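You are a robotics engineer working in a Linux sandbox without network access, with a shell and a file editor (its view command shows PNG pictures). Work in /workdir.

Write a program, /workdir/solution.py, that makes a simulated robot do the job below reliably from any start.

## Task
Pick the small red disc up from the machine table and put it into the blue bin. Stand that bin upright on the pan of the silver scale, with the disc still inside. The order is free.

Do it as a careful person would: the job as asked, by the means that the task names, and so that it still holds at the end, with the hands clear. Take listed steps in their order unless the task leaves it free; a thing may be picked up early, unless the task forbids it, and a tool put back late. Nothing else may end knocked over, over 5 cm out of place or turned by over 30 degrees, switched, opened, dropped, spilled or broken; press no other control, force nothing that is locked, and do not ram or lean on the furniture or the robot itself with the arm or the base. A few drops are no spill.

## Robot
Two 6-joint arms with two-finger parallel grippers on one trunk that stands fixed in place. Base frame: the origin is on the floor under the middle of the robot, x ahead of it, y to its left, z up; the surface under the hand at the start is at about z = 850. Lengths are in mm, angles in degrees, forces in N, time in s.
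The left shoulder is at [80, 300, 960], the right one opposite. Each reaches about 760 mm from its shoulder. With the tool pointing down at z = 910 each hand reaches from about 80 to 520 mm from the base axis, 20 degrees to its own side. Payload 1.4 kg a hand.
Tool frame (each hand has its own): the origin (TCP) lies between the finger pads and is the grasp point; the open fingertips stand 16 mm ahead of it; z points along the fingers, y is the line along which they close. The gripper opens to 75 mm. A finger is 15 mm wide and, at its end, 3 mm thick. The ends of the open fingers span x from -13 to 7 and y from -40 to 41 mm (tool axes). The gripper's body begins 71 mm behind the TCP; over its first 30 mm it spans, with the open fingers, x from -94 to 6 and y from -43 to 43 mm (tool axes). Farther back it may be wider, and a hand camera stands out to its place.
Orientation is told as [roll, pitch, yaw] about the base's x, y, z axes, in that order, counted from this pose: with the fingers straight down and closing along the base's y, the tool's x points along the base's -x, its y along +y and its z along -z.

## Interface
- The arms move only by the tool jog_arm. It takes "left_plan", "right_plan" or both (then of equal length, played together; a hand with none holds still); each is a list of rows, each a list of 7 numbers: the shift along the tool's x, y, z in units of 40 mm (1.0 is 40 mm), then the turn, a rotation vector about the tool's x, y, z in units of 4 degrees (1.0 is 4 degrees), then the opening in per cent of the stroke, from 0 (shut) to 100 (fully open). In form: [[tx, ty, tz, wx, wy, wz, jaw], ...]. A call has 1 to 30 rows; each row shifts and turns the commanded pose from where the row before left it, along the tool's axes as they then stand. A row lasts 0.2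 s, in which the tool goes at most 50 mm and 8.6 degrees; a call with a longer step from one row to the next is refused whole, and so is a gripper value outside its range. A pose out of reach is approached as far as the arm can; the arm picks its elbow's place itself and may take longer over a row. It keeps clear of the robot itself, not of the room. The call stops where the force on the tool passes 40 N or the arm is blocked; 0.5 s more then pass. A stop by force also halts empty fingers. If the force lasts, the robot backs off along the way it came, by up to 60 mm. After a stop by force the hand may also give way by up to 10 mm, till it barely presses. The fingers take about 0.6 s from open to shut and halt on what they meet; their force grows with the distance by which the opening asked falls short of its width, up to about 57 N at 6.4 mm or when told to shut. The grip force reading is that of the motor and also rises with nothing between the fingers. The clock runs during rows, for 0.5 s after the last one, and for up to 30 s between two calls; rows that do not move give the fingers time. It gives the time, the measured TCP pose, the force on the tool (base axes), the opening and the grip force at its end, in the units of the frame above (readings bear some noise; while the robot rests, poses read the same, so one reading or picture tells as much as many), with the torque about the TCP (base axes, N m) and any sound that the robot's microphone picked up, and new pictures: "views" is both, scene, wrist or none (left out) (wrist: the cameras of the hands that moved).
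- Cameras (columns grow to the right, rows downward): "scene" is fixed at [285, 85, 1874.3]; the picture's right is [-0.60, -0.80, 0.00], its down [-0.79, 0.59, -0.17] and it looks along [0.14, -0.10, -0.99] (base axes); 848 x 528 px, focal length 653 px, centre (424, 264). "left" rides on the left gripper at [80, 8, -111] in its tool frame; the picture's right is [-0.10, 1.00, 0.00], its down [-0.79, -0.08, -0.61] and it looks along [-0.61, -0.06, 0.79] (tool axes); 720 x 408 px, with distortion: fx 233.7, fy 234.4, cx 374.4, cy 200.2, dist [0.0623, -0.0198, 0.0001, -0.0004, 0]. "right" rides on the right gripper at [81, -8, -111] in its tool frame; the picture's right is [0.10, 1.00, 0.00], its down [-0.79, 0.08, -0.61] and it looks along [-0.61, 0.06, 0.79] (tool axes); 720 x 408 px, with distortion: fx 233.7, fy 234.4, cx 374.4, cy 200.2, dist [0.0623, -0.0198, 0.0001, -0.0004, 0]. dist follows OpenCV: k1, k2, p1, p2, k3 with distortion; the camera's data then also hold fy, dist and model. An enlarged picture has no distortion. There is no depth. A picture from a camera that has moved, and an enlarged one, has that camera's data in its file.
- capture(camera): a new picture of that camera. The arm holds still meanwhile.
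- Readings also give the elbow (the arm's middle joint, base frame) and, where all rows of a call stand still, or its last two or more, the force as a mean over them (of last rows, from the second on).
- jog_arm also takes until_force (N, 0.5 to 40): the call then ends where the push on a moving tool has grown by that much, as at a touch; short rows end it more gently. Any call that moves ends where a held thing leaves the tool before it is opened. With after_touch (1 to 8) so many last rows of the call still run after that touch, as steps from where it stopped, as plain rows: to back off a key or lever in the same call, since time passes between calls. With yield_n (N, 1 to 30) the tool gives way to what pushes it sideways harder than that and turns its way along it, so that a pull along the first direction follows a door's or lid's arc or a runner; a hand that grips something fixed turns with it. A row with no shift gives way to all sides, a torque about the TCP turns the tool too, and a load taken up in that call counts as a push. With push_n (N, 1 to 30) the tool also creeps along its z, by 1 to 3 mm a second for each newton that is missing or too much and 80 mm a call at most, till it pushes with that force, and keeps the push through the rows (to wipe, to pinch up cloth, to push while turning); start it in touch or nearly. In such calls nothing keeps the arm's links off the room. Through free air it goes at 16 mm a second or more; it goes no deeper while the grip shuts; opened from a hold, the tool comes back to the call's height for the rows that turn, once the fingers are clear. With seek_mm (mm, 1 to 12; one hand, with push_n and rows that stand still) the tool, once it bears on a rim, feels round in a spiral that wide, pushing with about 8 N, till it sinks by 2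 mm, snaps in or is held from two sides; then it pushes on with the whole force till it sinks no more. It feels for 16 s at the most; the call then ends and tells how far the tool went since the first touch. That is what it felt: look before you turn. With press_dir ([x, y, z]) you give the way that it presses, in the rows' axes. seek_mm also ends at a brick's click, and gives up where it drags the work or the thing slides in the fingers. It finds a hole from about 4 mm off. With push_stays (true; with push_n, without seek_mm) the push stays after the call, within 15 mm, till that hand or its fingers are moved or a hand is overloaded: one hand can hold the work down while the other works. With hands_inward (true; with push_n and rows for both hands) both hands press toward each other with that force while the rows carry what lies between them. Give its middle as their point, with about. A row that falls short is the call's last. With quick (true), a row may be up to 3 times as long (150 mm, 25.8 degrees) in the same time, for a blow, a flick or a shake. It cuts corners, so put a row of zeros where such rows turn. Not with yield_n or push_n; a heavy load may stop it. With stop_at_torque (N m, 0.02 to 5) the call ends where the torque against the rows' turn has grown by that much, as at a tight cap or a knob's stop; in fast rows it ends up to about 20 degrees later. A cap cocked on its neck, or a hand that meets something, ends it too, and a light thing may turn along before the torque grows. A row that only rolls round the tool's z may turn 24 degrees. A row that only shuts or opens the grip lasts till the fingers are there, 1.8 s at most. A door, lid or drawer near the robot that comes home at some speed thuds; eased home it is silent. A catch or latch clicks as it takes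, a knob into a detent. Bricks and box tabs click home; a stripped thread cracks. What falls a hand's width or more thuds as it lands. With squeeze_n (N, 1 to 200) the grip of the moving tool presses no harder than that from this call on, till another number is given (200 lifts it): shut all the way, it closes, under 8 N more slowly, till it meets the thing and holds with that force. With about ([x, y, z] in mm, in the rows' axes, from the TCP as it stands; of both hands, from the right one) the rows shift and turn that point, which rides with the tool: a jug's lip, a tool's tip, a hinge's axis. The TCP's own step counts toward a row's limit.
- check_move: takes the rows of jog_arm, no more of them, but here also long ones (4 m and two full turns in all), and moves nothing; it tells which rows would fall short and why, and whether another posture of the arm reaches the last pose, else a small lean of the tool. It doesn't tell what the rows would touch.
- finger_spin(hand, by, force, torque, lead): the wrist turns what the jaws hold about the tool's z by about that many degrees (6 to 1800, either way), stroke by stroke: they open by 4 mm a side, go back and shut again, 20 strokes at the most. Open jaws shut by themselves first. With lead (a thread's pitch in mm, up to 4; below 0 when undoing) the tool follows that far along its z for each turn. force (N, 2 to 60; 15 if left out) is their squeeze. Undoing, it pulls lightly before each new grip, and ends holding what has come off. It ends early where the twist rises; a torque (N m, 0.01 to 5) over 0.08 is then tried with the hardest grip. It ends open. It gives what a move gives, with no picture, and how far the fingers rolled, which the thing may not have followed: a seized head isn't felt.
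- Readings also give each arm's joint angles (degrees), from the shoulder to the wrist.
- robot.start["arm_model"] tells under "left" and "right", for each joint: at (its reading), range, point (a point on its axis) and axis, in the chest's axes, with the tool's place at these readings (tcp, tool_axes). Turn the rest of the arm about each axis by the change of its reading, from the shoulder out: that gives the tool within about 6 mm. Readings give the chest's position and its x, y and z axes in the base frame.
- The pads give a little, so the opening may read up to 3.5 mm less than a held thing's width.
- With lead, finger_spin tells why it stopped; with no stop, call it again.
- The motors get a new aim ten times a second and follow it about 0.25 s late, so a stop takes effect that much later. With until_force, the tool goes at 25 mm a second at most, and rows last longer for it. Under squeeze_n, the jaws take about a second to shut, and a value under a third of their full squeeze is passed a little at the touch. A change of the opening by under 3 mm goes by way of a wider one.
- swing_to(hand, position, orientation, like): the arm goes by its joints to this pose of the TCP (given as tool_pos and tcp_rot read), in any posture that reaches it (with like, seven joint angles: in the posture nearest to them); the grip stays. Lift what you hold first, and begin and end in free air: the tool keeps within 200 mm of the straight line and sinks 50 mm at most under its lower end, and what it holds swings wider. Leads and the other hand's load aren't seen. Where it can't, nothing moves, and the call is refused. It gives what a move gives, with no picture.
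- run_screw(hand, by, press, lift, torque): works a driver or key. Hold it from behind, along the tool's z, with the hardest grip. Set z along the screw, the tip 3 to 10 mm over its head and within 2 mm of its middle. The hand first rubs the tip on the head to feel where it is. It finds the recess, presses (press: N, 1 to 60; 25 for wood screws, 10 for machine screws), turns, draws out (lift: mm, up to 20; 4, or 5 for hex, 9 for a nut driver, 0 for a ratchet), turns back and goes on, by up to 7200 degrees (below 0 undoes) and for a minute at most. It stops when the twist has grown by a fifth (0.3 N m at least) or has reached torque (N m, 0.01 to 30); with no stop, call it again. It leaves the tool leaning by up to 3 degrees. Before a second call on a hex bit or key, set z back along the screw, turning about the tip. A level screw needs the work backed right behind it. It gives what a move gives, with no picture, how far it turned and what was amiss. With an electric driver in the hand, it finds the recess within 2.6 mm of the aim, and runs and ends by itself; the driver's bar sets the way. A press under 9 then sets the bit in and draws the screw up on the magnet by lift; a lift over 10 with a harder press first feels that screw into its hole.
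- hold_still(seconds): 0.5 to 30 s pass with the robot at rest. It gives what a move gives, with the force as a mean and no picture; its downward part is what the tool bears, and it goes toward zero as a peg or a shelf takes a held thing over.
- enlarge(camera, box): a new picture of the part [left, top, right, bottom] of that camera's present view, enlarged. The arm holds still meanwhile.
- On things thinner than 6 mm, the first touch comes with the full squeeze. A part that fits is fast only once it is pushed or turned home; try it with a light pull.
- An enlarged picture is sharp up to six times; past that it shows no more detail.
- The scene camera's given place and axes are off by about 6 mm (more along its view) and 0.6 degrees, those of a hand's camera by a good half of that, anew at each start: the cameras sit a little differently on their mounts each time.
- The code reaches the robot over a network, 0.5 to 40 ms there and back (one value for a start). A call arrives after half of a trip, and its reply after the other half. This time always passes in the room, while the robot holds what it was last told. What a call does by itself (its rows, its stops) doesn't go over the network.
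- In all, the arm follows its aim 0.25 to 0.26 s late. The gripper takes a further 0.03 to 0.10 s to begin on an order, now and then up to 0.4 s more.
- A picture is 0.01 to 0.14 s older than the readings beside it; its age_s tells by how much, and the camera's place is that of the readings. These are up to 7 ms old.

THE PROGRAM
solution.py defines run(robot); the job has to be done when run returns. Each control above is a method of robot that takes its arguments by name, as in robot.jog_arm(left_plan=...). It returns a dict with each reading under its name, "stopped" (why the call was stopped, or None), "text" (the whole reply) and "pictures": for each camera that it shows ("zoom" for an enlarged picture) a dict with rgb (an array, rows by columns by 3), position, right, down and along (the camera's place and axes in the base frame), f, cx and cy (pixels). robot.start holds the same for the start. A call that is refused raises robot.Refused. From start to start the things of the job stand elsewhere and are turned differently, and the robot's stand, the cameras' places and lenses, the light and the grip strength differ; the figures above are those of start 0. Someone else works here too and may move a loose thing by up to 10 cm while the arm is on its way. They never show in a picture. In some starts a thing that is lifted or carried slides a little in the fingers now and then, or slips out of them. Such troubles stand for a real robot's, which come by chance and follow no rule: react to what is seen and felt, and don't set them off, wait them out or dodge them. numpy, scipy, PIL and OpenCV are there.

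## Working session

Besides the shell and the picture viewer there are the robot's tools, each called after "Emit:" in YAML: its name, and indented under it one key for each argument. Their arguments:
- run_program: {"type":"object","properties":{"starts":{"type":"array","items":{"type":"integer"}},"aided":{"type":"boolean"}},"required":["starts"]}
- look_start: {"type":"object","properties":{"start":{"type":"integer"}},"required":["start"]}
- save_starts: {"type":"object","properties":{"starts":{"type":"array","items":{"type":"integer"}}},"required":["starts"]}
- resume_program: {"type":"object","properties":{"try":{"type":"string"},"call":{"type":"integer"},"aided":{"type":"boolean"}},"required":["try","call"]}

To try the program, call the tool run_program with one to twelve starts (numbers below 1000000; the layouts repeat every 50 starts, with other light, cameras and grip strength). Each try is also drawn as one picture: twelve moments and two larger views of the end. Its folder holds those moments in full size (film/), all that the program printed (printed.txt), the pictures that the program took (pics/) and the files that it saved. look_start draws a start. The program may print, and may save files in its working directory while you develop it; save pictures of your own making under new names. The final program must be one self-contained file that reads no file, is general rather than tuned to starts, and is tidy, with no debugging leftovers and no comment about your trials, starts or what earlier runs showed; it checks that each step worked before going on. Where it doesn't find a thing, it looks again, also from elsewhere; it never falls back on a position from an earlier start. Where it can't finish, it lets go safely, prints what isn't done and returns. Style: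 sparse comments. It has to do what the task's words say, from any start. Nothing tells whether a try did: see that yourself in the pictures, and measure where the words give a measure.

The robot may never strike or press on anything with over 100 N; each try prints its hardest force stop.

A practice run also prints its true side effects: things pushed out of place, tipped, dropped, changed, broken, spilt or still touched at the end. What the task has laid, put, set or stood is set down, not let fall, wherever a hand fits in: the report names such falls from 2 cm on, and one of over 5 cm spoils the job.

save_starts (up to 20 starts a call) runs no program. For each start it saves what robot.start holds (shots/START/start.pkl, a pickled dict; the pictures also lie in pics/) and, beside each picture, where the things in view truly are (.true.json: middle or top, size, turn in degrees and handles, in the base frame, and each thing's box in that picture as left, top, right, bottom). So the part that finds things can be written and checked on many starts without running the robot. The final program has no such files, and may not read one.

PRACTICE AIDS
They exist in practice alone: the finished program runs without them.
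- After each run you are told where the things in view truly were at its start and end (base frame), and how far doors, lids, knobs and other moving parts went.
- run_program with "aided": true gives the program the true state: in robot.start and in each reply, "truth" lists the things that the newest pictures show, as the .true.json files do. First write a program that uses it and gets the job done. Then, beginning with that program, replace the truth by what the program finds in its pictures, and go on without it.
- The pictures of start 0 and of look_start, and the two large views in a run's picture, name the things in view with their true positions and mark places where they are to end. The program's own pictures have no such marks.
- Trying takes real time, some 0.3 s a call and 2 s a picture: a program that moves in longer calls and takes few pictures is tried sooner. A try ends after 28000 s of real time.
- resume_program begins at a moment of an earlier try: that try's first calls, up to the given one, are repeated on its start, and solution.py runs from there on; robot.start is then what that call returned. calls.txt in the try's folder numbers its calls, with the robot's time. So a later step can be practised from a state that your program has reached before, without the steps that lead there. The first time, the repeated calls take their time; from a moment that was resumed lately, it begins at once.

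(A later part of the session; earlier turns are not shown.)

Emit:
run_program:
  starts: [1001,2004,3007,4010,5014,6017,7021,8023,9027,10030,11034,12038]

```text
start 1001: the program ran to its end; ended at 155 s after 117 calls; force stops 0; side effects: none; picture: runs/030_start1001/film.png
truly, at the start (base frame, mm): red disc middle [488.0, 175.0, 852.0], turned 3.0 degrees; blue bin middle [514.0, 30.0, 889.0], turned 51.0 degrees; parts scale pan top [590.0, -160.0, 868.0], turned -90.0 degrees; parts scale tare button middle [486.0, -215.0, 869.0], slid to -0.0 (shut 0.0, open 2.0); black disc middle [532.0, 320.0, 852.0], turned -90.0 degrees; parts scale middle [572.0, -160.0, 859.0], turned -90.0 degrees; first cupboard door middle [309.0, 281.0, 470.0], turned to 0.0 degrees (shut 0.0, open 110.0); top machine drawer middle [429.0, -695.0, 692.0], slid to 0.0 (shut 0.0, open 360.0)
truly, at the end (base frame, mm): red disc middle [612.0, -168.0, 873.0], turned -91.0 degrees; blue bin middle [593.0, -157.0, 907.0], turned 91.0 degrees; parts scale pan top [590.0, -160.0, 868.0], turned -90.0 degrees; black disc middle [532.0, 320.0, 852.0], turned -90.0 degrees; parts scale tare button middle [486.0, -215.0, 869.0], slid to -0.0 (shut 0.0, open 2.0); top machine drawer middle [429.0, -695.0, 692.0], slid to 0.0 (shut 0.0, open 360.0); parts scale middle [572.0, -160.0, 859.0], turned -90.0 degrees
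truly, parts that move: parts scale tare button slides from 0 (shut) to 2 (open) mm: -0 at the start, -0 to -0 on the way, -0 at the end; first cupboard door turns from 0 (shut) to 110 (open) degrees: 0 at the start, 0 to 0 on the way, 0 at the end; top machine drawer slides from 0 (shut) to 360 (open) mm: 0 at the start, 0 to 0 on the way, 0 at the end; bin drawer slides from 0 (shut) to 170 (open) mm: 0 at the start, 0 to 0 on the way, 0 at the end
Done: the bin stands on the pan of the scale with the disc inside.

start 2004: the program ran to its end; ended at 133 s after 100 calls; force stops 0; side effects: none; picture: runs/030_start2004/film.png
truly, at the start (base frame, mm): red disc middle [383.0, 121.0, 852.0], turned 56.0 degrees; blue bin middle [500.0, -38.0, 889.0], turned 177.0 degrees; parts scale pan top [508.0, -262.0, 868.0], turned -90.0 degrees; parts scale tare button middle [404.0, -317.0, 869.0], slid to -0.0 (shut 0.0, open 2.0); black disc middle [450.0, 218.0, 852.0], turned -90.0 degrees; parts scale middle [490.0, -262.0, 859.0], turned -90.0 degrees; first cupboard door middle [309.0, 231.0, 470.0], turned to 0.0 degrees (shut 0.0, open 110.0); second cupboard door middle [309.0, -141.0, 470.0], turned to 0.0 degrees (shut 0.0, open 110.0)
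truly, at the end (base frame, mm): red disc middle [514.0, -270.0, 873.0], turned 62.0 degrees; blue bin middle [504.0, -264.0, 907.0], turned 180.0 degrees; parts scale pan top [508.0, -262.0, 868.0], turned -90.0 degrees; parts scale tare button middle [404.0, -317.0, 869.0], slid to -0.0 (shut 0.0, open 2.0); parts scale middle [490.0, -262.0, 859.0], turned -90.0 degrees; black disc middle [450.0, 218.0, 852.0], turned -90.0 degrees
truly, parts that move: parts scale tare button slides from 0 (shut) to 2 (open) mm: -0 at the start, -0 to -0 on the way, -0 at the end; first cupboard door turns from 0 (shut) to 110 (open) degrees: 0 at the start, 0 to 0 on the way, 0 at the end; second cupboard door turns from 0 (shut) to 110 (open) degrees: 0 at the start, 0 to 0 on the way, 0 at the end; bin drawer slides from 0 (shut) to 170 (open) mm: 0 at the start, 0 to 0 on the way, 0 at the end
Looking again: the disc is no longer where it was.
Done: the bin stands on the pan of the scale with the disc inside.

start 3007: the program ran to its end; ended at 110 s after 88 calls; force stops 0; side effects: none; picture: runs/030_start3007/film.png
truly, at the start (base frame, mm): red disc middle [582.0, 238.0, 852.0], turned 82.0 degrees; blue bin middle [510.0, 73.0, 889.0], turned -103.0 degrees; parts scale pan top [657.0, -160.0, 868.0], turned -90.0 degrees; parts scale tare button middle [553.0, -215.0, 869.0], slid to -0.0 (shut 0.0, open 2.0); black disc middle [599.0, 320.0, 852.0], turned -90.0 degrees; parts scale middle [639.0, -160.0, 859.0], turned -90.0 degrees; first cupboard door middle [359.0, 281.0, 470.0], turned to 0.0 degrees (shut 0.0, open 110.0); top machine drawer middle [479.0, -695.0, 692.0], slid to 0.0 (shut 0.0, open 360.0)
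truly, at the end (base frame, mm): red disc middle [668.0, -152.0, 873.0], turned 5.0 degrees; blue bin middle [661.0, -159.0, 907.0], turned -90.0 degrees; parts scale pan top [657.0, -160.0, 868.0], turned -90.0 degrees; parts scale tare button middle [553.0, -215.0, 869.0], slid to -0.0 (shut 0.0, open 2.0); black disc middle [599.0, 320.0, 852.0], turned -90.0 degrees
truly, parts that move: parts scale tare button slides from 0 (shut) to 2 (open) mm: -0 at the start, -0 to -0 on the way, -0 at the end; first cupboard door turns from 0 (shut) to 110 (open) degrees: 0 at the start, 0 to 0 on the way, 0 at the end; top machine drawer slides from 0 (shut) to 360 (open) mm: 0 at the start, 0 to 0 on the way, 0 at the end; bin drawer slides from 0 (shut) to 170 (open) mm: 0 at the start, 0 to 0 on the way, 0 at the end
Done: the bin stands on the pan of the scale with the disc inside.

start 4010: the program ran to its end; ended at 156 s after 119 calls; force stops 0; side effects: none; picture: runs/030_start4010/film.png
truly, at the start (base frame, mm): red disc middle [462.0, 245.0, 852.0], turned -76.0 degrees; blue bin middle [581.0, 9.0, 889.0], turned 85.0 degrees; parts scale pan top [608.0, -154.0, 868.0], turned -90.0 degrees; parts scale tare button middle [504.0, -209.0, 869.0], slid to -0.0 (shut 0.0, open 2.0); black disc middle [550.0, 326.0, 852.0], turned -90.0 degrees; parts scale middle [590.0, -154.0, 859.0], turned -90.0 degrees; top machine drawer middle [529.0, -545.0, 692.0], slid to 0.0 (shut 0.0, open 360.0); first cupboard door middle [409.0, 431.0, 470.0], turned to 0.0 degrees (shut 0.0, open 110.0)
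truly, at the end (base frame, mm): red disc middle [619.0, -165.0, 873.0], turned -157.0 degrees; blue bin middle [609.0, -153.0, 907.0], turned 91.0 degrees; parts scale pan top [608.0, -154.0, 868.0], turned -90.0 degrees; black disc middle [550.0, 326.0, 852.0], turned -90.0 degrees; parts scale tare button middle [504.0, -209.0, 869.0], slid to -0.0 (shut 0.0, open 2.0); top machine drawer middle [529.0, -545.0, 692.0], slid to 0.0 (shut 0.0, open 360.0)
truly, parts that move: parts scale tare button slides from 0 (shut) to 2 (open) mm: -0 at the start, -0 to -0 on the way, -0 at the end; top machine drawer slides from 0 (shut) to 360 (open) mm: 0 at the start, 0 to 0 on the way, 0 at the end; first cupboard door turns from 0 (shut) to 110 (open) degrees: 0 at the start, 0 to 0 on the way, 0 at the end; bin drawer slides from 0 (shut) to 170 (open) mm: 0 at the start, 0 to 0 on the way, 0 at the end; second cupboard door turns from 0 (shut) to 110 (open) degrees: 0 at the start, 0 to 0 on the way, 0 at the end; suction pen button slides from 0 (shut) to 3 (open) mm: -0 at the start, -0 to -0 on the way, -0 at the end
Done: the bin stands on the pan of the scale with the disc inside.

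start 5014: the program ran to its end; ended at 107 s after 83 calls; force stops 0; side effects: none; picture: runs/030_start5014/film.png
truly, at the start (base frame, mm): red disc middle [473.0, 206.0, 852.0], turned -53.0 degrees; blue bin middle [448.0, 26.0, 889.0], turned -150.0 degrees; parts scale pan top [508.0, -169.0, 868.0], turned -90.0 degrees; black disc middle [450.0, 311.0, 852.0], turned -90.0 degrees; parts scale tare button middle [404.0, -224.0, 869.0], slid to -0.0 (shut 0.0, open 2.0); parts scale middle [490.0, -169.0, 859.0], turned -90.0 degrees; second cupboard door middle [309.0, -241.0, 470.0], turned to 0.0 degrees (shut 0.0, open 110.0)
truly, at the end (base frame, mm): red disc middle [521.0, -160.0, 873.0], turned -39.0 degrees; blue bin middle [508.0, -168.0, 907.0], turned -180.0 degrees; parts scale pan top [508.0, -169.0, 868.0], turned -90.0 degrees; black disc middle [450.0, 311.0, 852.0], turned -90.0 degrees; parts scale tare button middle [404.0, -224.0, 869.0], slid to -0.0 (shut 0.0, open 2.0); parts scale middle [490.0, -169.0, 859.0], turned -90.0 degrees
truly, parts that move: parts scale tare button slides from 0 (shut) to 2 (open) mm: -0 at the start, -0 to -0 on the way, -0 at the end; second cupboard door turns from 0 (shut) to 110 (open) degrees: 0 at the start, 0 to 0 on the way, 0 at the end; first cupboard door turns from 0 (shut) to 110 (open) degrees: 0 at the start, 0 to 0 on the way, 0 at the end; bin drawer slides from 0 (shut) to 170 (open) mm: 0 at the start, 0 to 0 on the way, 0 at the end
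Done: the bin stands on the pan of the scale with the disc inside.

start 6017: the program ran to its end; ended at 142 s after 103 calls; force stops 0; side effects: none; picture: runs/030_start6017/film.png
truly, at the start (base frame, mm): red disc middle [461.0, 250.0, 852.0], turned 144.0 degrees; blue bin middle [539.0, 82.0, 889.0], turned -74.0 degrees; parts scale pan top [566.0, -160.0, 868.0], turned -90.0 degrees; parts scale tare button middle [462.0, -215.0, 869.0], slid to -0.0 (shut 0.0, open 2.0); black disc middle [508.0, 320.0, 852.0], turned -90.0 degrees; parts scale middle [548.0, -160.0, 859.0], turned -90.0 degrees; first cupboard door middle [459.0, 281.0, 470.0], turned to 0.0 degrees (shut 0.0, open 110.0)
truly, at the end (base frame, mm): red disc middle [562.0, -174.0, 873.0], turned 63.0 degrees; blue bin middle [572.0, -161.0, 907.0], turned -90.0 degrees; parts scale pan top [566.0, -160.0, 868.0], turned -90.0 degrees; black disc middle [508.0, 320.0, 852.0], turned -90.0 degrees; parts scale tare button middle [462.0, -215.0, 869.0], slid to -0.0 (shut 0.0, open 2.0); parts scale middle [548.0, -160.0, 859.0], turned -90.0 degrees
truly, parts that move: parts scale tare button slides from 0 (shut) to 2 (open) mm: -0 at the start, -0 to -0 on the way, -0 at the end; first cupboard door turns from 0 (shut) to 110 (open) degrees: 0 at the start, 0 to 0 on the way, 0 at the end; second cupboard door turns from 0 (shut) to 110 (open) degrees: 0 at the start, 0 to 0 on the way, 0 at the end
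Looking again: the bin is no longer where it was.
Done: the bin stands on the pan of the scale with the disc inside.

start 7021: the program ran to its end; ended at 149 s after 117 calls; force stops 0; side effects: none; picture: runs/030_start7021/film.png
truly, at the start (base frame, mm): red disc middle [445.0, 204.0, 852.0], turned 28.0 degrees; blue bin middle [517.0, 19.0, 889.0], turned -144.0 degrees; parts scale pan top [488.0, -210.0, 868.0], turned -90.0 degrees; black disc middle [430.0, 270.0, 852.0], turned -90.0 degrees; parts scale tare button middle [384.0, -265.0, 869.0], slid to -0.0 (shut 0.0, open 2.0); parts scale middle [470.0, -210.0, 859.0], turned -90.0 degrees; first cupboard door middle [409.0, 231.0, 470.0], turned to 0.0 degrees (shut 0.0, open 110.0)
truly, at the end (base frame, mm): red disc middle [496.0, -216.0, 873.0], turned 31.0 degrees; blue bin middle [488.0, -211.0, 907.0], turned -180.0 degrees; parts scale pan top [488.0, -210.0, 868.0], turned -90.0 degrees; parts scale tare button middle [384.0, -265.0, 869.0], slid to -0.0 (shut 0.0, open 2.0); black disc middle [430.0, 270.0, 852.0], turned -90.0 degrees; parts scale middle [470.0, -210.0, 859.0], turned -90.0 degrees
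truly, parts that move: parts scale tare button slides from 0 (shut) to 2 (open) mm: -0 at the start, -0 to -0 on the way, -0 at the end; first cupboard door turns from 0 (shut) to 110 (open) degrees: 0 at the start, 0 to 0 on the way, 0 at the end; bin drawer slides from 0 (shut) to 170 (open) mm: 0 at the start, 0 to 0 on the way, 0 at the end
Looking again: the disc is no longer where it was.
Looking again: the bin is no longer where it was.
Done: the bin stands on the pan of the scale with the disc inside.

start 8023: the program ran to its end; ended at 137 s after 97 calls; force stops 0; side effects: none; picture: runs/030_start8023/film.png
truly, at the start (base frame, mm): red disc middle [495.0, 241.0, 852.0], turned 97.0 degrees; blue bin middle [521.0, 68.0, 889.0], turned 169.0 degrees; parts scale pan top [614.0, -110.0, 868.0], turned -90.0 degrees; black disc middle [556.0, 370.0, 852.0], turned -90.0 degrees; parts scale tare button middle [510.0, -165.0, 869.0], slid to -0.0 (shut 0.0, open 2.0); parts scale middle [596.0, -110.0, 859.0], turned -90.0 degrees; top machine drawer middle [429.0, -645.0, 692.0], slid to 0.0 (shut 0.0, open 360.0); first cupboard door middle [309.0, 331.0, 470.0], turned to 0.0 degrees (shut 0.0, open 110.0)
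truly, at the end (base frame, mm): red disc middle [637.0, -101.0, 873.0], turned 122.0 degrees; blue bin middle [621.0, -106.0, 907.0], turned 166.0 degrees; parts scale pan top [614.0, -110.0, 868.0], turned -90.0 degrees; black disc middle [556.0, 370.0, 852.0], turned -90.0 degrees; parts scale tare button middle [510.0, -165.0, 869.0], slid to -0.0 (shut 0.0, open 2.0); top machine drawer middle [429.0, -645.0, 692.0], slid to 0.0 (shut 0.0, open 360.0)
truly, parts that move: parts scale tare button slides from 0 (shut) to 2 (open) mm: -0 at the start, -0 to -0 on the way, -0 at the end; top machine drawer slides from 0 (shut) to 360 (open) mm: 0 at the start, 0 to 0 on the way, 0 at the end; first cupboard door turns from 0 (shut) to 110 (open) degrees: 0 at the start, 0 to 0 on the way, 0 at the end; bin drawer slides from 0 (shut) to 170 (open) mm: 0 at the start, 0 to 0 on the way, 0 at the end
Looking again: the disc is no longer where it was.
Done: the bin stands on the pan of the scale with the disc inside.

start 9027: the program ran to its end; ended at 105 s after 81 calls; force stops 0; side effects: none; picture: runs/030_start9027/film.png
truly, at the start (base frame, mm): red disc middle [437.0, 163.0, 852.0], turned -165.0 degrees; blue bin middle [437.0, 51.0, 889.0], turned 92.0 degrees; parts scale pan top [466.0, -210.0, 868.0], turned -90.0 degrees; black disc middle [408.0, 270.0, 852.0], turned -90.0 degrees; parts scale tare button middle [362.0, -265.0, 869.0], slid to -0.0 (shut 0.0, open 2.0); parts scale middle [448.0, -210.0, 859.0], turned -90.0 degrees; first cupboard door middle [309.0, 231.0, 470.0], turned to 0.0 degrees (shut 0.0, open 110.0); second cupboard door middle [309.0, -141.0, 470.0], turned to 0.0 degrees (shut 0.0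, open 110.0)
truly, at the end (base frame, mm): red disc middle [478.0, -220.0, 873.0], turned -168.0 degrees; blue bin middle [465.0, -207.0, 907.0], turned 91.0 degrees; parts scale pan top [466.0, -210.0, 868.0], turned -90.0 degrees; parts scale tare button middle [362.0, -265.0, 869.0], slid to -0.0 (shut 0.0, open 2.0); black disc middle [408.0, 270.0, 852.0], turned -90.0 degrees; parts scale middle [448.0, -210.0, 859.0], turned -90.0 degrees
truly, parts that move: parts scale tare button slides from 0 (shut) to 2 (open) mm: -0 at the start, -0 to -0 on the way, -0 at the end; first cupboard door turns from 0 (shut) to 110 (open) degrees: 0 at the start, 0 to 0 on the way, 0 at the end; second cupboard door turns from 0 (shut) to 110 (open) degrees: 0 at the start, 0 to 0 on the way, 0 at the end; bin drawer slides from 0 (shut) to 170 (open) mm: 0 at the start, 0 to 0 on the way, 0 at the end
Done: the bin stands on the pan of the scale with the disc inside.

start 10030: the program ran to its end; ended at 104 s after 84 calls; force stops 0; side effects: none; picture: runs/030_start10030/film.png
truly, at the start (base frame, mm): red disc middle [479.0, 247.0, 852.0], turned 42.0 degrees; blue bin middle [418.0, 78.0, 889.0], turned -168.0 degrees; parts scale pan top [558.0, -119.0, 868.0], turned -90.0 degrees; black disc middle [500.0, 361.0, 852.0], turned -90.0 degrees; parts scale tare button middle [454.0, -174.0, 869.0], slid to -0.0 (shut 0.0, open 2.0); parts scale middle [540.0, -119.0, 859.0], turned -90.0 degrees; first cupboard door middle [359.0, 231.0, 470.0], turned to 0.0 degrees (shut 0.0, open 110.0); second cupboard door middle [359.0, -141.0, 470.0], turned to 0.0 degrees (shut 0.0, open 110.0)
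truly, at the end (base frame, mm): red disc middle [578.0, -107.0, 873.0], turned 55.0 degrees; blue bin middle [565.0, -115.0, 907.0], turned -180.0 degrees; parts scale pan top [558.0, -119.0, 868.0], turned -90.0 degrees; black disc middle [500.0, 361.0, 852.0], turned -90.0 degrees; parts scale tare button middle [454.0, -174.0, 869.0], slid to -0.0 (shut 0.0, open 2.0); parts scale middle [540.0, -119.0, 859.0], turned -90.0 degrees
truly, parts that move: parts scale tare button slides from 0 (shut) to 2 (open) mm: -0 at the start, -0 to -0 on the way, -0 at the end; first cupboard door turns from 0 (shut) to 110 (open) degrees: 0 at the start, 0 to 0 on the way, 0 at the end; second cupboard door turns from 0 (shut) to 110 (open) degrees: 0 at the start, 0 to 0 on the way, 0 at the end; bin drawer slides from 0 (shut) to 170 (open) mm: 0 at the start, 0 to 0 on the way, 0 at the end
Done: the bin stands on the pan of the scale with the disc inside.

start 11034: the program ran to its end; ended at 111 s after 84 calls; force stops 0; side effects: none; picture: runs/030_start11034/film.png
truly, at the start (base frame, mm): red disc middle [546.0, 21.0, 852.0], turned -74.0 degrees; blue bin middle [404.0, -86.0, 889.0], turned -136.0 degrees; parts scale pan top [508.0, -309.0, 868.0], turned -90.0 degrees; parts scale tare button middle [404.0, -364.0, 869.0], slid to -0.0 (shut 0.0, open 2.0); black disc middle [450.0, 171.0, 852.0], turned -90.0 degrees; parts scale middle [490.0, -309.0, 859.0], turned -90.0 degrees; first cupboard door middle [309.0, 231.0, 470.0], turned to 0.0 degrees (shut 0.0, open 110.0); second cupboard door middle [309.0, -141.0, 470.0], turned to 0.0 degrees (shut 0.0, open 110.0)
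truly, at the end (base frame, mm): red disc middle [520.0, -300.0, 873.0], turned -131.0 degrees; blue bin middle [513.0, -308.0, 907.0], turned -90.0 degrees; parts scale pan top [508.0, -309.0, 868.0], turned -90.0 degrees; parts scale tare button middle [404.0, -364.0, 869.0], slid to -0.0 (shut 0.0, open 2.0); parts scale middle [490.0, -309.0, 859.0], turned -90.0 degrees; black disc middle [450.0, 171.0, 852.0], turned -90.0 degrees
truly, parts that move: parts scale tare button slides from 0 (shut) to 2 (open) mm: -0 at the start, -0 to -0 on the way, -0 at the end; first cupboard door turns from 0 (shut) to 110 (open) degrees: 0 at the start, 0 to 0 on the way, 0 at the end; second cupboard door turns from 0 (shut) to 110 (open) degrees: 0 at the start, 0 to 0 on the way, 0 at the end; bin drawer slides from 0 (shut) to 170 (open) mm: 0 at the start, 0 to 0 on the way, 0 at the end
Done: the bin stands on the pan of the scale with the disc inside.

start 12038: the program ran to its end; ended at 117 s after 87 calls; force stops 0; side effects: none; picture: runs/030_start12038/film.png
truly, at the start (base frame, mm): red disc middle [582.0, 45.0, 852.0], turned 96.0 degrees; blue bin middle [560.0, -166.0, 889.0], turned 76.0 degrees; parts scale pan top [558.0, -401.0, 868.0], turned -90.0 degrees; parts scale tare button middle [454.0, -456.0, 869.0], slid to -0.0 (shut 0.0, open 2.0); parts scale middle [540.0, -401.0, 859.0], turned -90.0 degrees; black disc middle [500.0, 79.0, 852.0], turned -90.0 degrees; first cupboard door middle [359.0, 231.0, 470.0], turned to 0.0 degrees (shut 0.0, open 110.0); second cupboard door middle [359.0, -141.0, 470.0], turned to 0.0 degrees (shut 0.0, open 110.0)
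truly, at the end (base frame, mm): red disc middle [572.0, -383.0, 873.0], turned 152.0 degrees; blue bin middle [557.0, -405.0, 907.0], turned 90.0 degrees; parts scale pan top [558.0, -401.0, 868.0], turned -90.0 degrees; parts scale tare button middle [454.0, -456.0, 869.0], slid to -0.0 (shut 0.0, open 2.0); parts scale middle [540.0, -401.0, 859.0], turned -90.0 degrees; black disc middle [500.0, 79.0, 852.0], turned -90.0 degrees
truly, parts that move: parts scale tare button slides from 0 (shut) to 2 (open) mm: -0 at the start, -0 to -0 on the way, -0 at the end; first cupboard door turns from 0 (shut) to 110 (open) degrees: 0 at the start, 0 to 0 on the way, 0 at the end; second cupboard door turns from 0 (shut) to 110 (open) degrees: 0 at the start, 0 to 0 on the way, 0 at the end; bin drawer slides from 0 (shut) to 170 (open) mm: 0 at the start, 0 to 0 on the way, 0 at the end; top machine drawer slides from 0 (shut) to 360 (open) mm: 0 at the start, 0 to 0 on the way, 0 at the end
Done: the bin stands on the pan of the scale with the disc inside.
```

```bash
cd /workdir && cat > dev/ends.py <<'E'
import cv2,glob,sys,numpy as np
ims=[]
for d in sorted(glob.glob(f'runs/{sys.argv[1]}_start*'),key=lambda d:int(d.split('start')[1])):
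    f=sorted(glob.glob(d+'/film/*.png'))[-1]
    im=cv2.imread(f); im=cv2.resize(im,(480,299),interpolation=cv2.INTER_AREA)
    cv2.putText(im,d.split('start')[1],(4,18),0,0.7,(0,255,255),2); ims.append(im)
while len(ims)%3: ims.append(ims[0]*0)
cv2.imwrite('ends.png',np.vstack([np.hstack(ims[i:i+3]) for i in range(0,len(ims),3)]))
E
python dev/ends.py 030
python - <<'E'
import math
e={1001:((612,-168),(593,-157),(590,-160)),2004:((514,-270),(504,-264),(508,-262)),3007:((668,-152),(661,-159),(657,-160)),4010:((619,-165),(609,-153),(608,-154)),5014:((521,-160),(508,-168),(508,-169)),6017:((562,-174),(572,-161),(566,-160)),7021:((496,-216),(488,-211),(488,-210)),8023:((637,-101),(621,-106),(614,-110)),9027:((478,-220),(465,-207),(466,-210)),10030:((578,-107),(565,-115),(558,-119)),11034:((520,-300),(513,-308),(508,-309)),12038:((572,-383),(557,-405),(558,-401))}
for s,(d,b,p) in e.items(): print(s,'disc-bin %.0f'%math.dist(d,b),'bin-pan %.0f'%math.dist(b,p))
E
```

```text
1001 disc-bin 22 bin-pan 4
2004 disc-bin 12 bin-pan 4
3007 disc-bin 10 bin-pan 4
4010 disc-bin 16 bin-pan 1
5014 disc-bin 15 bin-pan 1
6017 disc-bin 16 bin-pan 6
7021 disc-bin 9 bin-pan 1
8023 disc-bin 17 bin-pan 8
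9027 disc-bin 18 bin-pan 3
10030 disc-bin 15 bin-pan 8
11034 disc-bin 11 bin-pan 5
12038 disc-bin 27 bin-pan 4
```

View /workdir/ends.png

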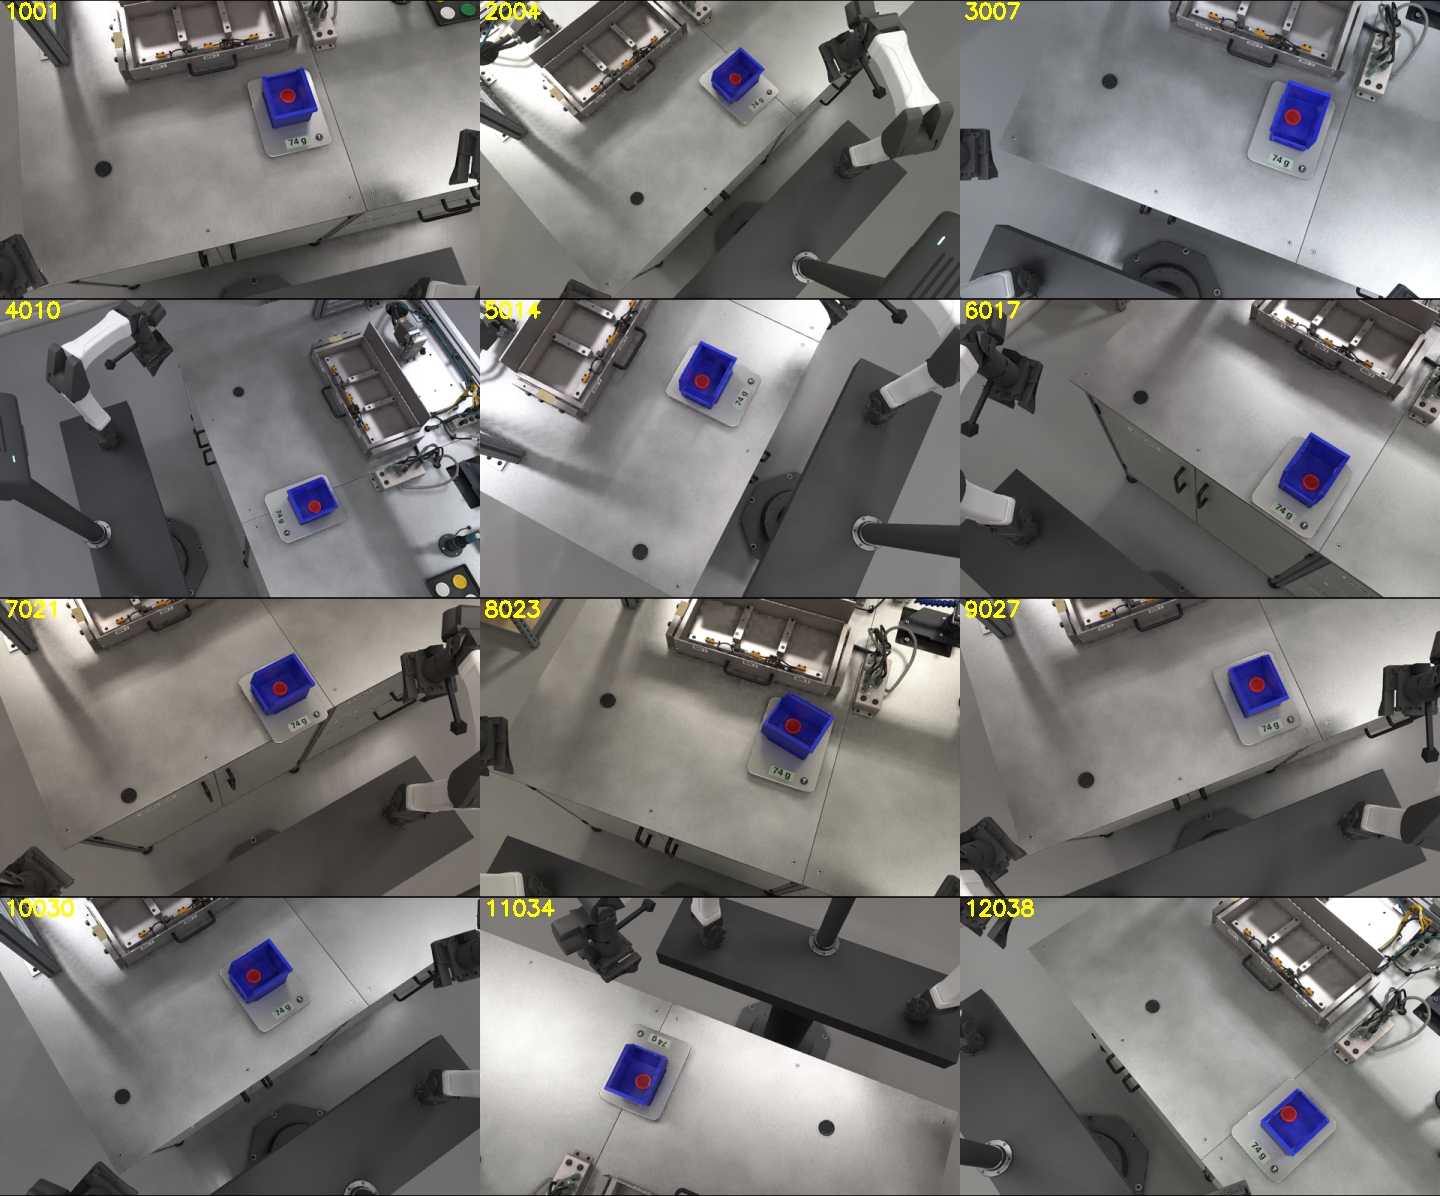

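Emit:
run_program:
  starts: [20002,21005,22009,23012,24016,25019,26022,27025,28028,29031,30035,31039]

```text
start 20002: the program ran to its end; ended at 142 s after 104 calls; force stops 0; side effects: none; picture: runs/031_start20002/film.png
truly, at the start (base frame, mm): red disc middle [474.0, 226.0, 852.0], turned -108.0 degrees; blue bin middle [495.0, 102.0, 889.0], turned -101.0 degrees; parts scale pan top [508.0, -161.0, 868.0], turned -90.0 degrees; black disc middle [450.0, 319.0, 852.0], turned -90.0 degrees; parts scale tare button middle [404.0, -216.0, 869.0], slid to -0.0 (shut 0.0, open 2.0); parts scale middle [490.0, -161.0, 859.0], turned -90.0 degrees; second cupboard door middle [309.0, -191.0, 470.0], turned to 0.0 degrees (shut 0.0, open 110.0); first cupboard door middle [309.0, 181.0, 470.0], turned to 0.0 degrees (shut 0.0, open 110.0)
truly, at the end (base frame, mm): red disc middle [501.0, -136.0, 873.0], turned -172.0 degrees; blue bin middle [516.0, -159.0, 907.0], turned -90.0 degrees; parts scale pan top [508.0, -161.0, 868.0], turned -90.0 degrees; black disc middle [450.0, 319.0, 852.0], turned -90.0 degrees; parts scale tare button middle [404.0, -216.0, 869.0], slid to -0.0 (shut 0.0, open 2.0); parts scale middle [490.0, -161.0, 859.0], turned -90.0 degrees
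truly, parts that move: parts scale tare button slides from 0 (shut) to 2 (open) mm: -0 at the start, -0 to -0 on the way, -0 at the end; second cupboard door turns from 0 (shut) to 110 (open) degrees: 0 at the start, 0 to 0 on the way, 0 at the end; first cupboard door turns from 0 (shut) to 110 (open) degrees: 0 at the start, 0 to 0 on the way, 0 at the end; bin drawer slides from 0 (shut) to 170 (open) mm: 0 at the start, 0 to 0 on the way, 0 at the end
Looking again: the disc is no longer where it was.
Done: the bin stands on the pan of the scale with the disc inside.

start 21005: the program ran to its end; ended at 165 s after 113 calls; force stops 0; side effects: none; picture: runs/031_start21005/film.png
truly, at the start (base frame, mm): red disc middle [497.0, 216.0, 852.0], turned 97.0 degrees; blue bin middle [516.0, -15.0, 889.0], turned -163.0 degrees; parts scale pan top [812.0, -93.0, 868.0], turned -45.0 degrees; black disc middle [431.0, 205.0, 852.0], turned -45.0 degrees; parts scale tare button middle [777.0, -206.0, 869.0], slid to -0.0 (shut 0.0, open 2.0); parts scale middle [799.0, -106.0, 859.0], turned -45.0 degrees
truly, at the end (base frame, mm): red disc middle [786.0, -109.0, 873.0], turned 50.0 degrees; blue bin middle [790.0, -95.0, 907.0], turned -59.0 degrees; parts scale pan top [812.0, -93.0, 868.0], turned -45.0 degrees; black disc middle [431.0, 205.0, 852.0], turned -45.0 degrees
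truly, parts that move: parts scale tare button slides from 0 (shut) to 2 (open) mm: -0 at the start, -0 to -0 on the way, -0 at the end; first cupboard door turns from 0 (shut) to 110 (open) degrees: 0 at the start, 0 to 0 on the way, 0 at the end; bin drawer slides from 0 (shut) to 170 (open) mm: 0 at the start, 0 to 0 on the way, 0 at the end
Done: the bin stands on the pan of the scale with the disc inside.

start 22009: the program ran to its end; ended at 125 s after 104 calls; force stops 0; side effects: none; picture: runs/031_start22009/film.png
truly, at the start (base frame, mm): red disc middle [457.0, 176.0, 852.0], turned 116.0 degrees; blue bin middle [544.0, 35.0, 889.0], turned -152.0 degrees; parts scale pan top [606.0, -210.0, 868.0], turned -90.0 degrees; parts scale tare button middle [502.0, -265.0, 869.0], slid to -0.0 (shut 0.0, open 2.0); black disc middle [548.0, 270.0, 852.0], turned -90.0 degrees; parts scale middle [588.0, -210.0, 859.0], turned -90.0 degrees; first cupboard door middle [309.0, 231.0, 470.0], turned to 0.0 degrees (shut 0.0, open 110.0)
truly, at the end (base frame, mm): red disc middle [618.0, -213.0, 873.0], turned 96.0 degrees; blue bin middle [610.0, -208.0, 907.0], turned -179.0 degrees; parts scale pan top [606.0, -210.0, 868.0], turned -90.0 degrees; parts scale tare button middle [502.0, -265.0, 869.0], slid to -0.0 (shut 0.0, open 2.0); black disc middle [548.0, 270.0, 852.0], turned -90.0 degrees; parts scale middle [588.0, -210.0, 859.0], turned -90.0 degrees
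truly, parts that move: parts scale tare button slides from 0 (shut) to 2 (open) mm: -0 at the start, -0 to -0 on the way, -0 at the end; first cupboard door turns from 0 (shut) to 110 (open) degrees: 0 at the start, 0 to 0 on the way, 0 at the end; bin drawer slides from 0 (shut) to 170 (open) mm: 0 at the start, 0 to 0 on the way, 0 at the end
Looking again: the disc is no longer where it was.
Done: the bin stands on the pan of the scale with the disc inside.

start 23012: the program ran to its end; ended at 119 s after 93 calls; force stops 0; side effects: none; picture: runs/031_start23012/film.png
truly, at the start (base frame, mm): red disc middle [586.0, 242.0, 852.0], turned 174.0 degrees; blue bin middle [518.0, 22.0, 889.0], turned -145.0 degrees; parts scale pan top [558.0, -211.0, 868.0], turned -90.0 degrees; parts scale tare button middle [454.0, -266.0, 869.0], slid to -0.0 (shut 0.0, open 2.0); black disc middle [500.0, 269.0, 852.0], turned -90.0 degrees; parts scale middle [540.0, -211.0, 859.0], turned -90.0 degrees; first cupboard door middle [359.0, 281.0, 470.0], turned to 0.0 degrees (shut 0.0, open 110.0); top machine drawer middle [479.0, -695.0, 692.0], slid to 0.0 (shut 0.0, open 360.0)
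truly, at the end (base frame, mm): red disc middle [559.0, -210.0, 873.0], turned 179.0 degrees; blue bin middle [567.0, -208.0, 907.0], turned 179.0 degrees; parts scale pan top [558.0, -211.0, 868.0], turned -90.0 degrees; parts scale tare button middle [454.0, -266.0, 869.0], slid to -0.0 (shut 0.0, open 2.0); black disc middle [500.0, 269.0, 852.0], turned -90.0 degrees; parts scale middle [540.0, -211.0, 859.0], turned -90.0 degrees
truly, parts that move: parts scale tare button slides from 0 (shut) to 2 (open) mm: -0 at the start, -0 to -0 on the way, -0 at the end; first cupboard door turns from 0 (shut) to 110 (open) degrees: 0 at the start, 0 to 0 on the way, 0 at the end; top machine drawer slides from 0 (shut) to 360 (open) mm: 0 at the start, 0 to 0 on the way, 0 at the end; bin drawer slides from 0 (shut) to 170 (open) mm: 0 at the start, 0 to 0 on the way, 0 at the end; second cupboard door turns from 0 (shut) to 110 (open) degrees: 0 at the start, 0 to 0 on the way, 0 at the end
Done: the bin stands on the pan of the scale with the disc inside.

start 24016: the program ran to its end; ended at 176 s after 134 calls; force stops 0; side effects: none; picture: runs/031_start24016/film.png
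truly, at the start (base frame, mm): red disc middle [582.0, 124.0, 852.0], turned 71.0 degrees; blue bin middle [471.0, 7.0, 889.0], turned -179.0 degrees; parts scale pan top [608.0, -279.0, 868.0], turned -90.0 degrees; parts scale tare button middle [504.0, -334.0, 869.0], slid to -0.0 (shut 0.0, open 2.0); black disc middle [550.0, 201.0, 852.0], turned -90.0 degrees; parts scale middle [590.0, -279.0, 859.0], turned -90.0 degrees; first cupboard door middle [409.0, 231.0, 470.0], turned to 0.0 degrees (shut 0.0, open 110.0)
truly, at the end (base frame, mm): red disc middle [614.0, -294.0, 873.0], turned 45.0 degrees; blue bin middle [597.0, -284.0, 907.0], turned 106.0 degrees; parts scale pan top [608.0, -279.0, 868.0], turned -90.0 degrees; parts scale tare button middle [504.0, -334.0, 869.0], slid to -0.0 (shut 0.0, open 2.0); parts scale middle [590.0, -279.0, 859.0], turned -90.0 degrees; black disc middle [550.0, 201.0, 852.0], turned -90.0 degrees
truly, parts that move: parts scale tare button slides from 0 (shut) to 2 (open) mm: -0 at the start, -0 to -0 on the way, -0 at the end; first cupboard door turns from 0 (shut) to 110 (open) degrees: 0 at the start, 0 to 0 on the way, 0 at the end; bin drawer slides from 0 (shut) to 170 (open) mm: 0 at the start, 0 to 0 on the way, 0 at the end; second cupboard door turns from 0 (shut) to 110 (open) degrees: 0 at the start, 0 to 0 on the way, 0 at the end
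Looking again: the right hand was stopped: it fell short.
Done: the bin stands on the pan of the scale with the disc inside.

start 25019: the program ran to its end; ended at 112 s after 86 calls; force stops 0; side effects: none; picture: runs/031_start25019/film.png
truly, at the start (base frame, mm): red disc middle [642.0, 200.0, 852.0], turned -90.0 degrees; blue bin middle [523.0, 81.0, 889.0], turned 34.0 degrees; parts scale pan top [660.0, -160.0, 868.0], turned -90.0 degrees; parts scale tare button middle [556.0, -215.0, 869.0], slid to -0.0 (shut 0.0, open 2.0); black disc middle [602.0, 320.0, 852.0], turned -90.0 degrees; parts scale middle [642.0, -160.0, 859.0], turned -90.0 degrees; first cupboard door middle [309.0, 281.0, 470.0], turned to 0.0 degrees (shut 0.0, open 110.0); top machine drawer middle [429.0, -695.0, 692.0], slid to 0.0 (shut 0.0, open 360.0)
truly, at the end (base frame, mm): red disc middle [668.0, -168.0, 873.0], turned -49.0 degrees; blue bin middle [662.0, -159.0, 907.0], turned 17.0 degrees; parts scale pan top [660.0, -160.0, 868.0], turned -90.0 degrees; black disc middle [602.0, 320.0, 852.0], turned -90.0 degrees; parts scale tare button middle [556.0, -215.0, 869.0], slid to -0.0 (shut 0.0, open 2.0); top machine drawer middle [429.0, -695.0, 692.0], slid to 0.0 (shut 0.0, open 360.0)
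truly, parts that move: parts scale tare button slides from 0 (shut) to 2 (open) mm: -0 at the start, -0 to -0 on the way, -0 at the end; first cupboard door turns from 0 (shut) to 110 (open) degrees: 0 at the start, 0 to 0 on the way, 0 at the end; top machine drawer slides from 0 (shut) to 360 (open) mm: 0 at the start, 0 to 0 on the way, 0 at the end; bin drawer slides from 0 (shut) to 170 (open) mm: 0 at the start, 0 to 0 on the way, 0 at the end
Done: the bin stands on the pan of the scale with the disc inside.

start 26022: the program ran to its end; ended at 118 s after 89 calls; force stops 0; side effects: none; picture: runs/031_start26022/film.png
truly, at the start (base frame, mm): red disc middle [563.0, 288.0, 852.0], turned 130.0 degrees; blue bin middle [588.0, 40.0, 889.0], turned -74.0 degrees; parts scale pan top [558.0, -166.0, 868.0], turned -90.0 degrees; parts scale tare button middle [454.0, -221.0, 869.0], slid to -0.0 (shut 0.0, open 2.0); parts scale middle [540.0, -166.0, 859.0], turned -90.0 degrees; black disc middle [500.0, 314.0, 852.0], turned -90.0 degrees; second cupboard door middle [359.0, -191.0, 470.0], turned to 0.0 degrees (shut 0.0, open 110.0)
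truly, at the end (base frame, mm): red disc middle [573.0, -171.0, 873.0], turned 47.0 degrees; blue bin middle [566.0, -163.0, 907.0], turned -90.0 degrees; parts scale pan top [558.0, -166.0, 868.0], turned -90.0 degrees; black disc middle [500.0, 314.0, 852.0], turned -90.0 degrees; parts scale tare button middle [454.0, -221.0, 869.0], slid to -0.0 (shut 0.0, open 2.0); parts scale middle [540.0, -166.0, 859.0], turned -90.0 degrees
truly, parts that move: parts scale tare button slides from 0 (shut) to 2 (open) mm: -0 at the start, -0 to -0 on the way, -0 at the end; second cupboard door turns from 0 (shut) to 110 (open) degrees: 0 at the start, 0 to 0 on the way, 0 at the end; bin drawer slides from 0 (shut) to 170 (open) mm: 0 at the start, 0 to 0 on the way, 0 at the end
Done: the bin stands on the pan of the scale with the disc inside.

start 27025: the program ran to its end; ended at 109 s after 86 calls; force stops 0; side effects: none; picture: runs/031_start27025/film.png
truly, at the start (base frame, mm): red disc middle [538.0, 125.0, 852.0], turned 159.0 degrees; blue bin middle [533.0, -70.0, 889.0], turned -68.0 degrees; parts scale pan top [661.0, -260.0, 868.0], turned -90.0 degrees; parts scale tare button middle [557.0, -315.0, 869.0], slid to -0.0 (shut 0.0, open 2.0); black disc middle [603.0, 220.0, 852.0], turned -90.0 degrees; parts scale middle [643.0, -260.0, 859.0], turned -90.0 degrees; second cupboard door middle [309.0, -191.0, 470.0], turned to 0.0 degrees (shut 0.0, open 110.0); first cupboard door middle [309.0, 181.0, 470.0], turned to 0.0 degrees (shut 0.0, open 110.0)
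truly, at the end (base frame, mm): red disc middle [673.0, -265.0, 873.0], turned 96.0 degrees; blue bin middle [669.0, -260.0, 907.0], turned -90.0 degrees; parts scale pan top [661.0, -260.0, 868.0], turned -90.0 degrees; parts scale tare button middle [557.0, -315.0, 869.0], slid to -0.0 (shut 0.0, open 2.0); black disc middle [603.0, 220.0, 852.0], turned -90.0 degrees; parts scale middle [643.0, -260.0, 859.0], turned -90.0 degrees
truly, parts that move: parts scale tare button slides from 0 (shut) to 2 (open) mm: -0 at the start, -0 to -0 on the way, -0 at the end; second cupboard door turns from 0 (shut) to 110 (open) degrees: 0 at the start, 0 to 0 on the way, 0 at the end; first cupboard door turns from 0 (shut) to 110 (open) degrees: 0 at the start, 0 to 0 on the way, 0 at the end; bin drawer slides from 0 (shut) to 170 (open) mm: 0 at the start, 0 to 0 on the way, 0 at the end
Done: the bin stands on the pan of the scale with the disc inside.

start 28028: the program ran to its end; ended at 103 s after 75 calls; force stops 0; side effects: none; picture: runs/031_start28028/film.png
truly, at the start (base frame, mm): red disc middle [476.0, 312.0, 852.0], turned 166.0 degrees; blue bin middle [403.0, 183.0, 889.0], turned -129.0 degrees; parts scale pan top [508.0, -42.0, 868.0], turned -90.0 degrees; black disc middle [450.0, 438.0, 852.0], turned -90.0 degrees; parts scale tare button middle [404.0, -97.0, 869.0], slid to -0.0 (shut 0.0, open 2.0); parts scale middle [490.0, -42.0, 859.0], turned -90.0 degrees; masking tape strip middle [850.0, 224.0, 915.0], turned -90.0 degrees
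truly, at the end (base frame, mm): red disc middle [500.0, -31.0, 873.0], turned -109.0 degrees; blue bin middle [511.0, -44.0, 907.0], turned -92.0 degrees; parts scale pan top [508.0, -42.0, 868.0], turned -90.0 degrees; black disc middle [450.0, 438.0, 852.0], turned -90.0 degrees; parts scale tare button middle [404.0, -97.0, 869.0], slid to -0.0 (shut 0.0, open 2.0); top machine drawer middle [429.0, -695.0, 692.0], slid to 0.0 (shut 0.0, open 360.0)
truly, parts that move: parts scale tare button slides from 0 (shut) to 2 (open) mm: -0 at the start, -0 to -0 on the way, -0 at the end; first cupboard door turns from 0 (shut) to 110 (open) degrees: 0 at the start, 0 to 0 on the way, 0 at the end; top machine drawer slides from 0 (shut) to 360 (open) mm: 0 at the start, 0 to 0 on the way, 0 at the end; bin drawer slides from 0 (shut) to 170 (open) mm: 0 at the start, 0 to 0 on the way, 0 at the end
Done: the bin stands on the pan of the scale with the disc inside.

start 29031: the program ran to its end; ended at 110 s after 78 calls; force stops 0; side effects: none; picture: runs/031_start29031/film.png
truly, at the start (base frame, mm): red disc middle [457.0, 220.0, 852.0], turned -105.0 degrees; blue bin middle [506.0, 3.0, 889.0], turned 51.0 degrees; parts scale pan top [608.0, -191.0, 868.0], turned -90.0 degrees; parts scale tare button middle [504.0, -246.0, 869.0], slid to -0.0 (shut 0.0, open 2.0); black disc middle [550.0, 289.0, 852.0], turned -90.0 degrees; parts scale middle [590.0, -191.0, 859.0], turned -90.0 degrees; second cupboard door middle [409.0, -241.0, 470.0], turned to 0.0 degrees (shut 0.0, open 110.0); first cupboard door middle [409.0, 131.0, 470.0], turned to 0.0 degrees (shut 0.0, open 110.0)
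truly, at the end (base frame, mm): red disc middle [614.0, -187.0, 873.0], turned -62.0 degrees; blue bin middle [604.0, -190.0, 907.0], turned 92.0 degrees; parts scale pan top [608.0, -191.0, 868.0], turned -90.0 degrees; parts scale tare button middle [504.0, -246.0, 869.0], slid to -0.0 (shut 0.0, open 2.0); black disc middle [550.0, 289.0, 852.0], turned -90.0 degrees; parts scale middle [590.0, -191.0, 859.0], turned -90.0 degrees
truly, parts that move: parts scale tare button slides from 0 (shut) to 2 (open) mm: -0 at the start, -0 to -0 on the way, -0 at the end; second cupboard door turns from 0 (shut) to 110 (open) degrees: 0 at the start, 0 to 0 on the way, 0 at the end; first cupboard door turns from 0 (shut) to 110 (open) degrees: 0 at the start, 0 to 0 on the way, 0 at the end; bin drawer slides from 0 (shut) to 170 (open) mm: 0 at the start, 0 to 0 on the way, 0 at the end
Done: the bin stands on the pan of the scale with the disc inside.

start 30035: the program ran to its end; ended at 151 s after 117 calls; force stops 0; side effects: none; picture: runs/031_start30035/film.png
truly, at the start (base frame, mm): red disc middle [546.0, 200.0, 852.0], turned 153.0 degrees; blue bin middle [543.0, 31.0, 889.0], turned 93.0 degrees; parts scale pan top [662.0, -210.0, 868.0], turned -90.0 degrees; parts scale tare button middle [558.0, -265.0, 869.0], slid to -0.0 (shut 0.0, open 2.0); black disc middle [604.0, 270.0, 852.0], turned -90.0 degrees; parts scale middle [644.0, -210.0, 859.0], turned -90.0 degrees; first cupboard door middle [309.0, 231.0, 470.0], turned to 0.0 degrees (shut 0.0, open 110.0)
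truly, at the end (base frame, mm): red disc middle [672.0, -190.0, 873.0], turned 126.0 degrees; blue bin middle [661.0, -210.0, 907.0], turned 90.0 degrees; parts scale pan top [662.0, -210.0, 868.0], turned -90.0 degrees; parts scale tare button middle [558.0, -265.0, 869.0], slid to -0.0 (shut 0.0, open 2.0); black disc middle [604.0, 270.0, 852.0], turned -90.0 degrees
truly, parts that move: parts scale tare button slides from 0 (shut) to 2 (open) mm: -0 at the start, -0 to -0 on the way, -0 at the end; first cupboard door turns from 0 (shut) to 110 (open) degrees: 0 at the start, 0 to 0 on the way, 0 at the end; bin drawer slides from 0 (shut) to 170 (open) mm: 0 at the start, 0 to 0 on the way, -0 at the end
Looking again: the disc is no longer where it was.
Done: the bin stands on the pan of the scale with the disc inside.

start 31039: the program ran to its end; ended at 117 s after 91 calls; force stops 0; side effects: none; picture: runs/031_start31039/film.png
truly, at the start (base frame, mm): red disc middle [416.0, -102.0, 852.0], turned -110.0 degrees; blue bin middle [515.0, -122.0, 889.0], turned 176.0 degrees; parts scale pan top [508.0, -416.0, 868.0], turned -90.0 degrees; parts scale tare button middle [404.0, -471.0, 869.0], slid to -0.0 (shut 0.0, open 2.0); parts scale middle [490.0, -416.0, 859.0], turned -90.0 degrees; black disc middle [450.0, 64.0, 852.0], turned -90.0 degrees; second cupboard door middle [309.0, -191.0, 470.0], turned to 0.0 degrees (shut 0.0, open 110.0); first cupboard door middle [309.0, 181.0, 470.0], turned to 0.0 degrees (shut 0.0, open 110.0)
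truly, at the end (base frame, mm): red disc middle [521.0, -404.0, 873.0], turned -107.0 degrees; blue bin middle [510.0, -412.0, 907.0], turned 180.0 degrees; parts scale pan top [508.0, -416.0, 868.0], turned -90.0 degrees; parts scale tare button middle [404.0, -471.0, 869.0], slid to -0.0 (shut 0.0, open 2.0); parts scale middle [490.0, -416.0, 859.0], turned -90.0 degrees; black disc middle [450.0, 64.0, 852.0], turned -90.0 degrees
truly, parts that move: parts scale tare button slides from 0 (shut) to 2 (open) mm: -0 at the start, -0 to -0 on the way, -0 at the end; second cupboard door turns from 0 (shut) to 110 (open) degrees: 0 at the start, 0 to 0 on the way, 0 at the end; first cupboard door turns from 0 (shut) to 110 (open) degrees: 0 at the start, 0 to 0 on the way, 0 at the end; bin drawer slides from 0 (shut) to 170 (open) mm: 0 at the start, 0 to 0 on the way, 0 at the end; top machine drawer slides from 0 (shut) to 360 (open) mm: 0 at the start, 0 to 0 on the way, 0 at the end; suction pen button slides from 0 (shut) to 3 (open) mm: -0 at the start, -0 to -0 on the way, -0 at the end
Done: the bin stands on the pan of the scale with the disc inside.
```

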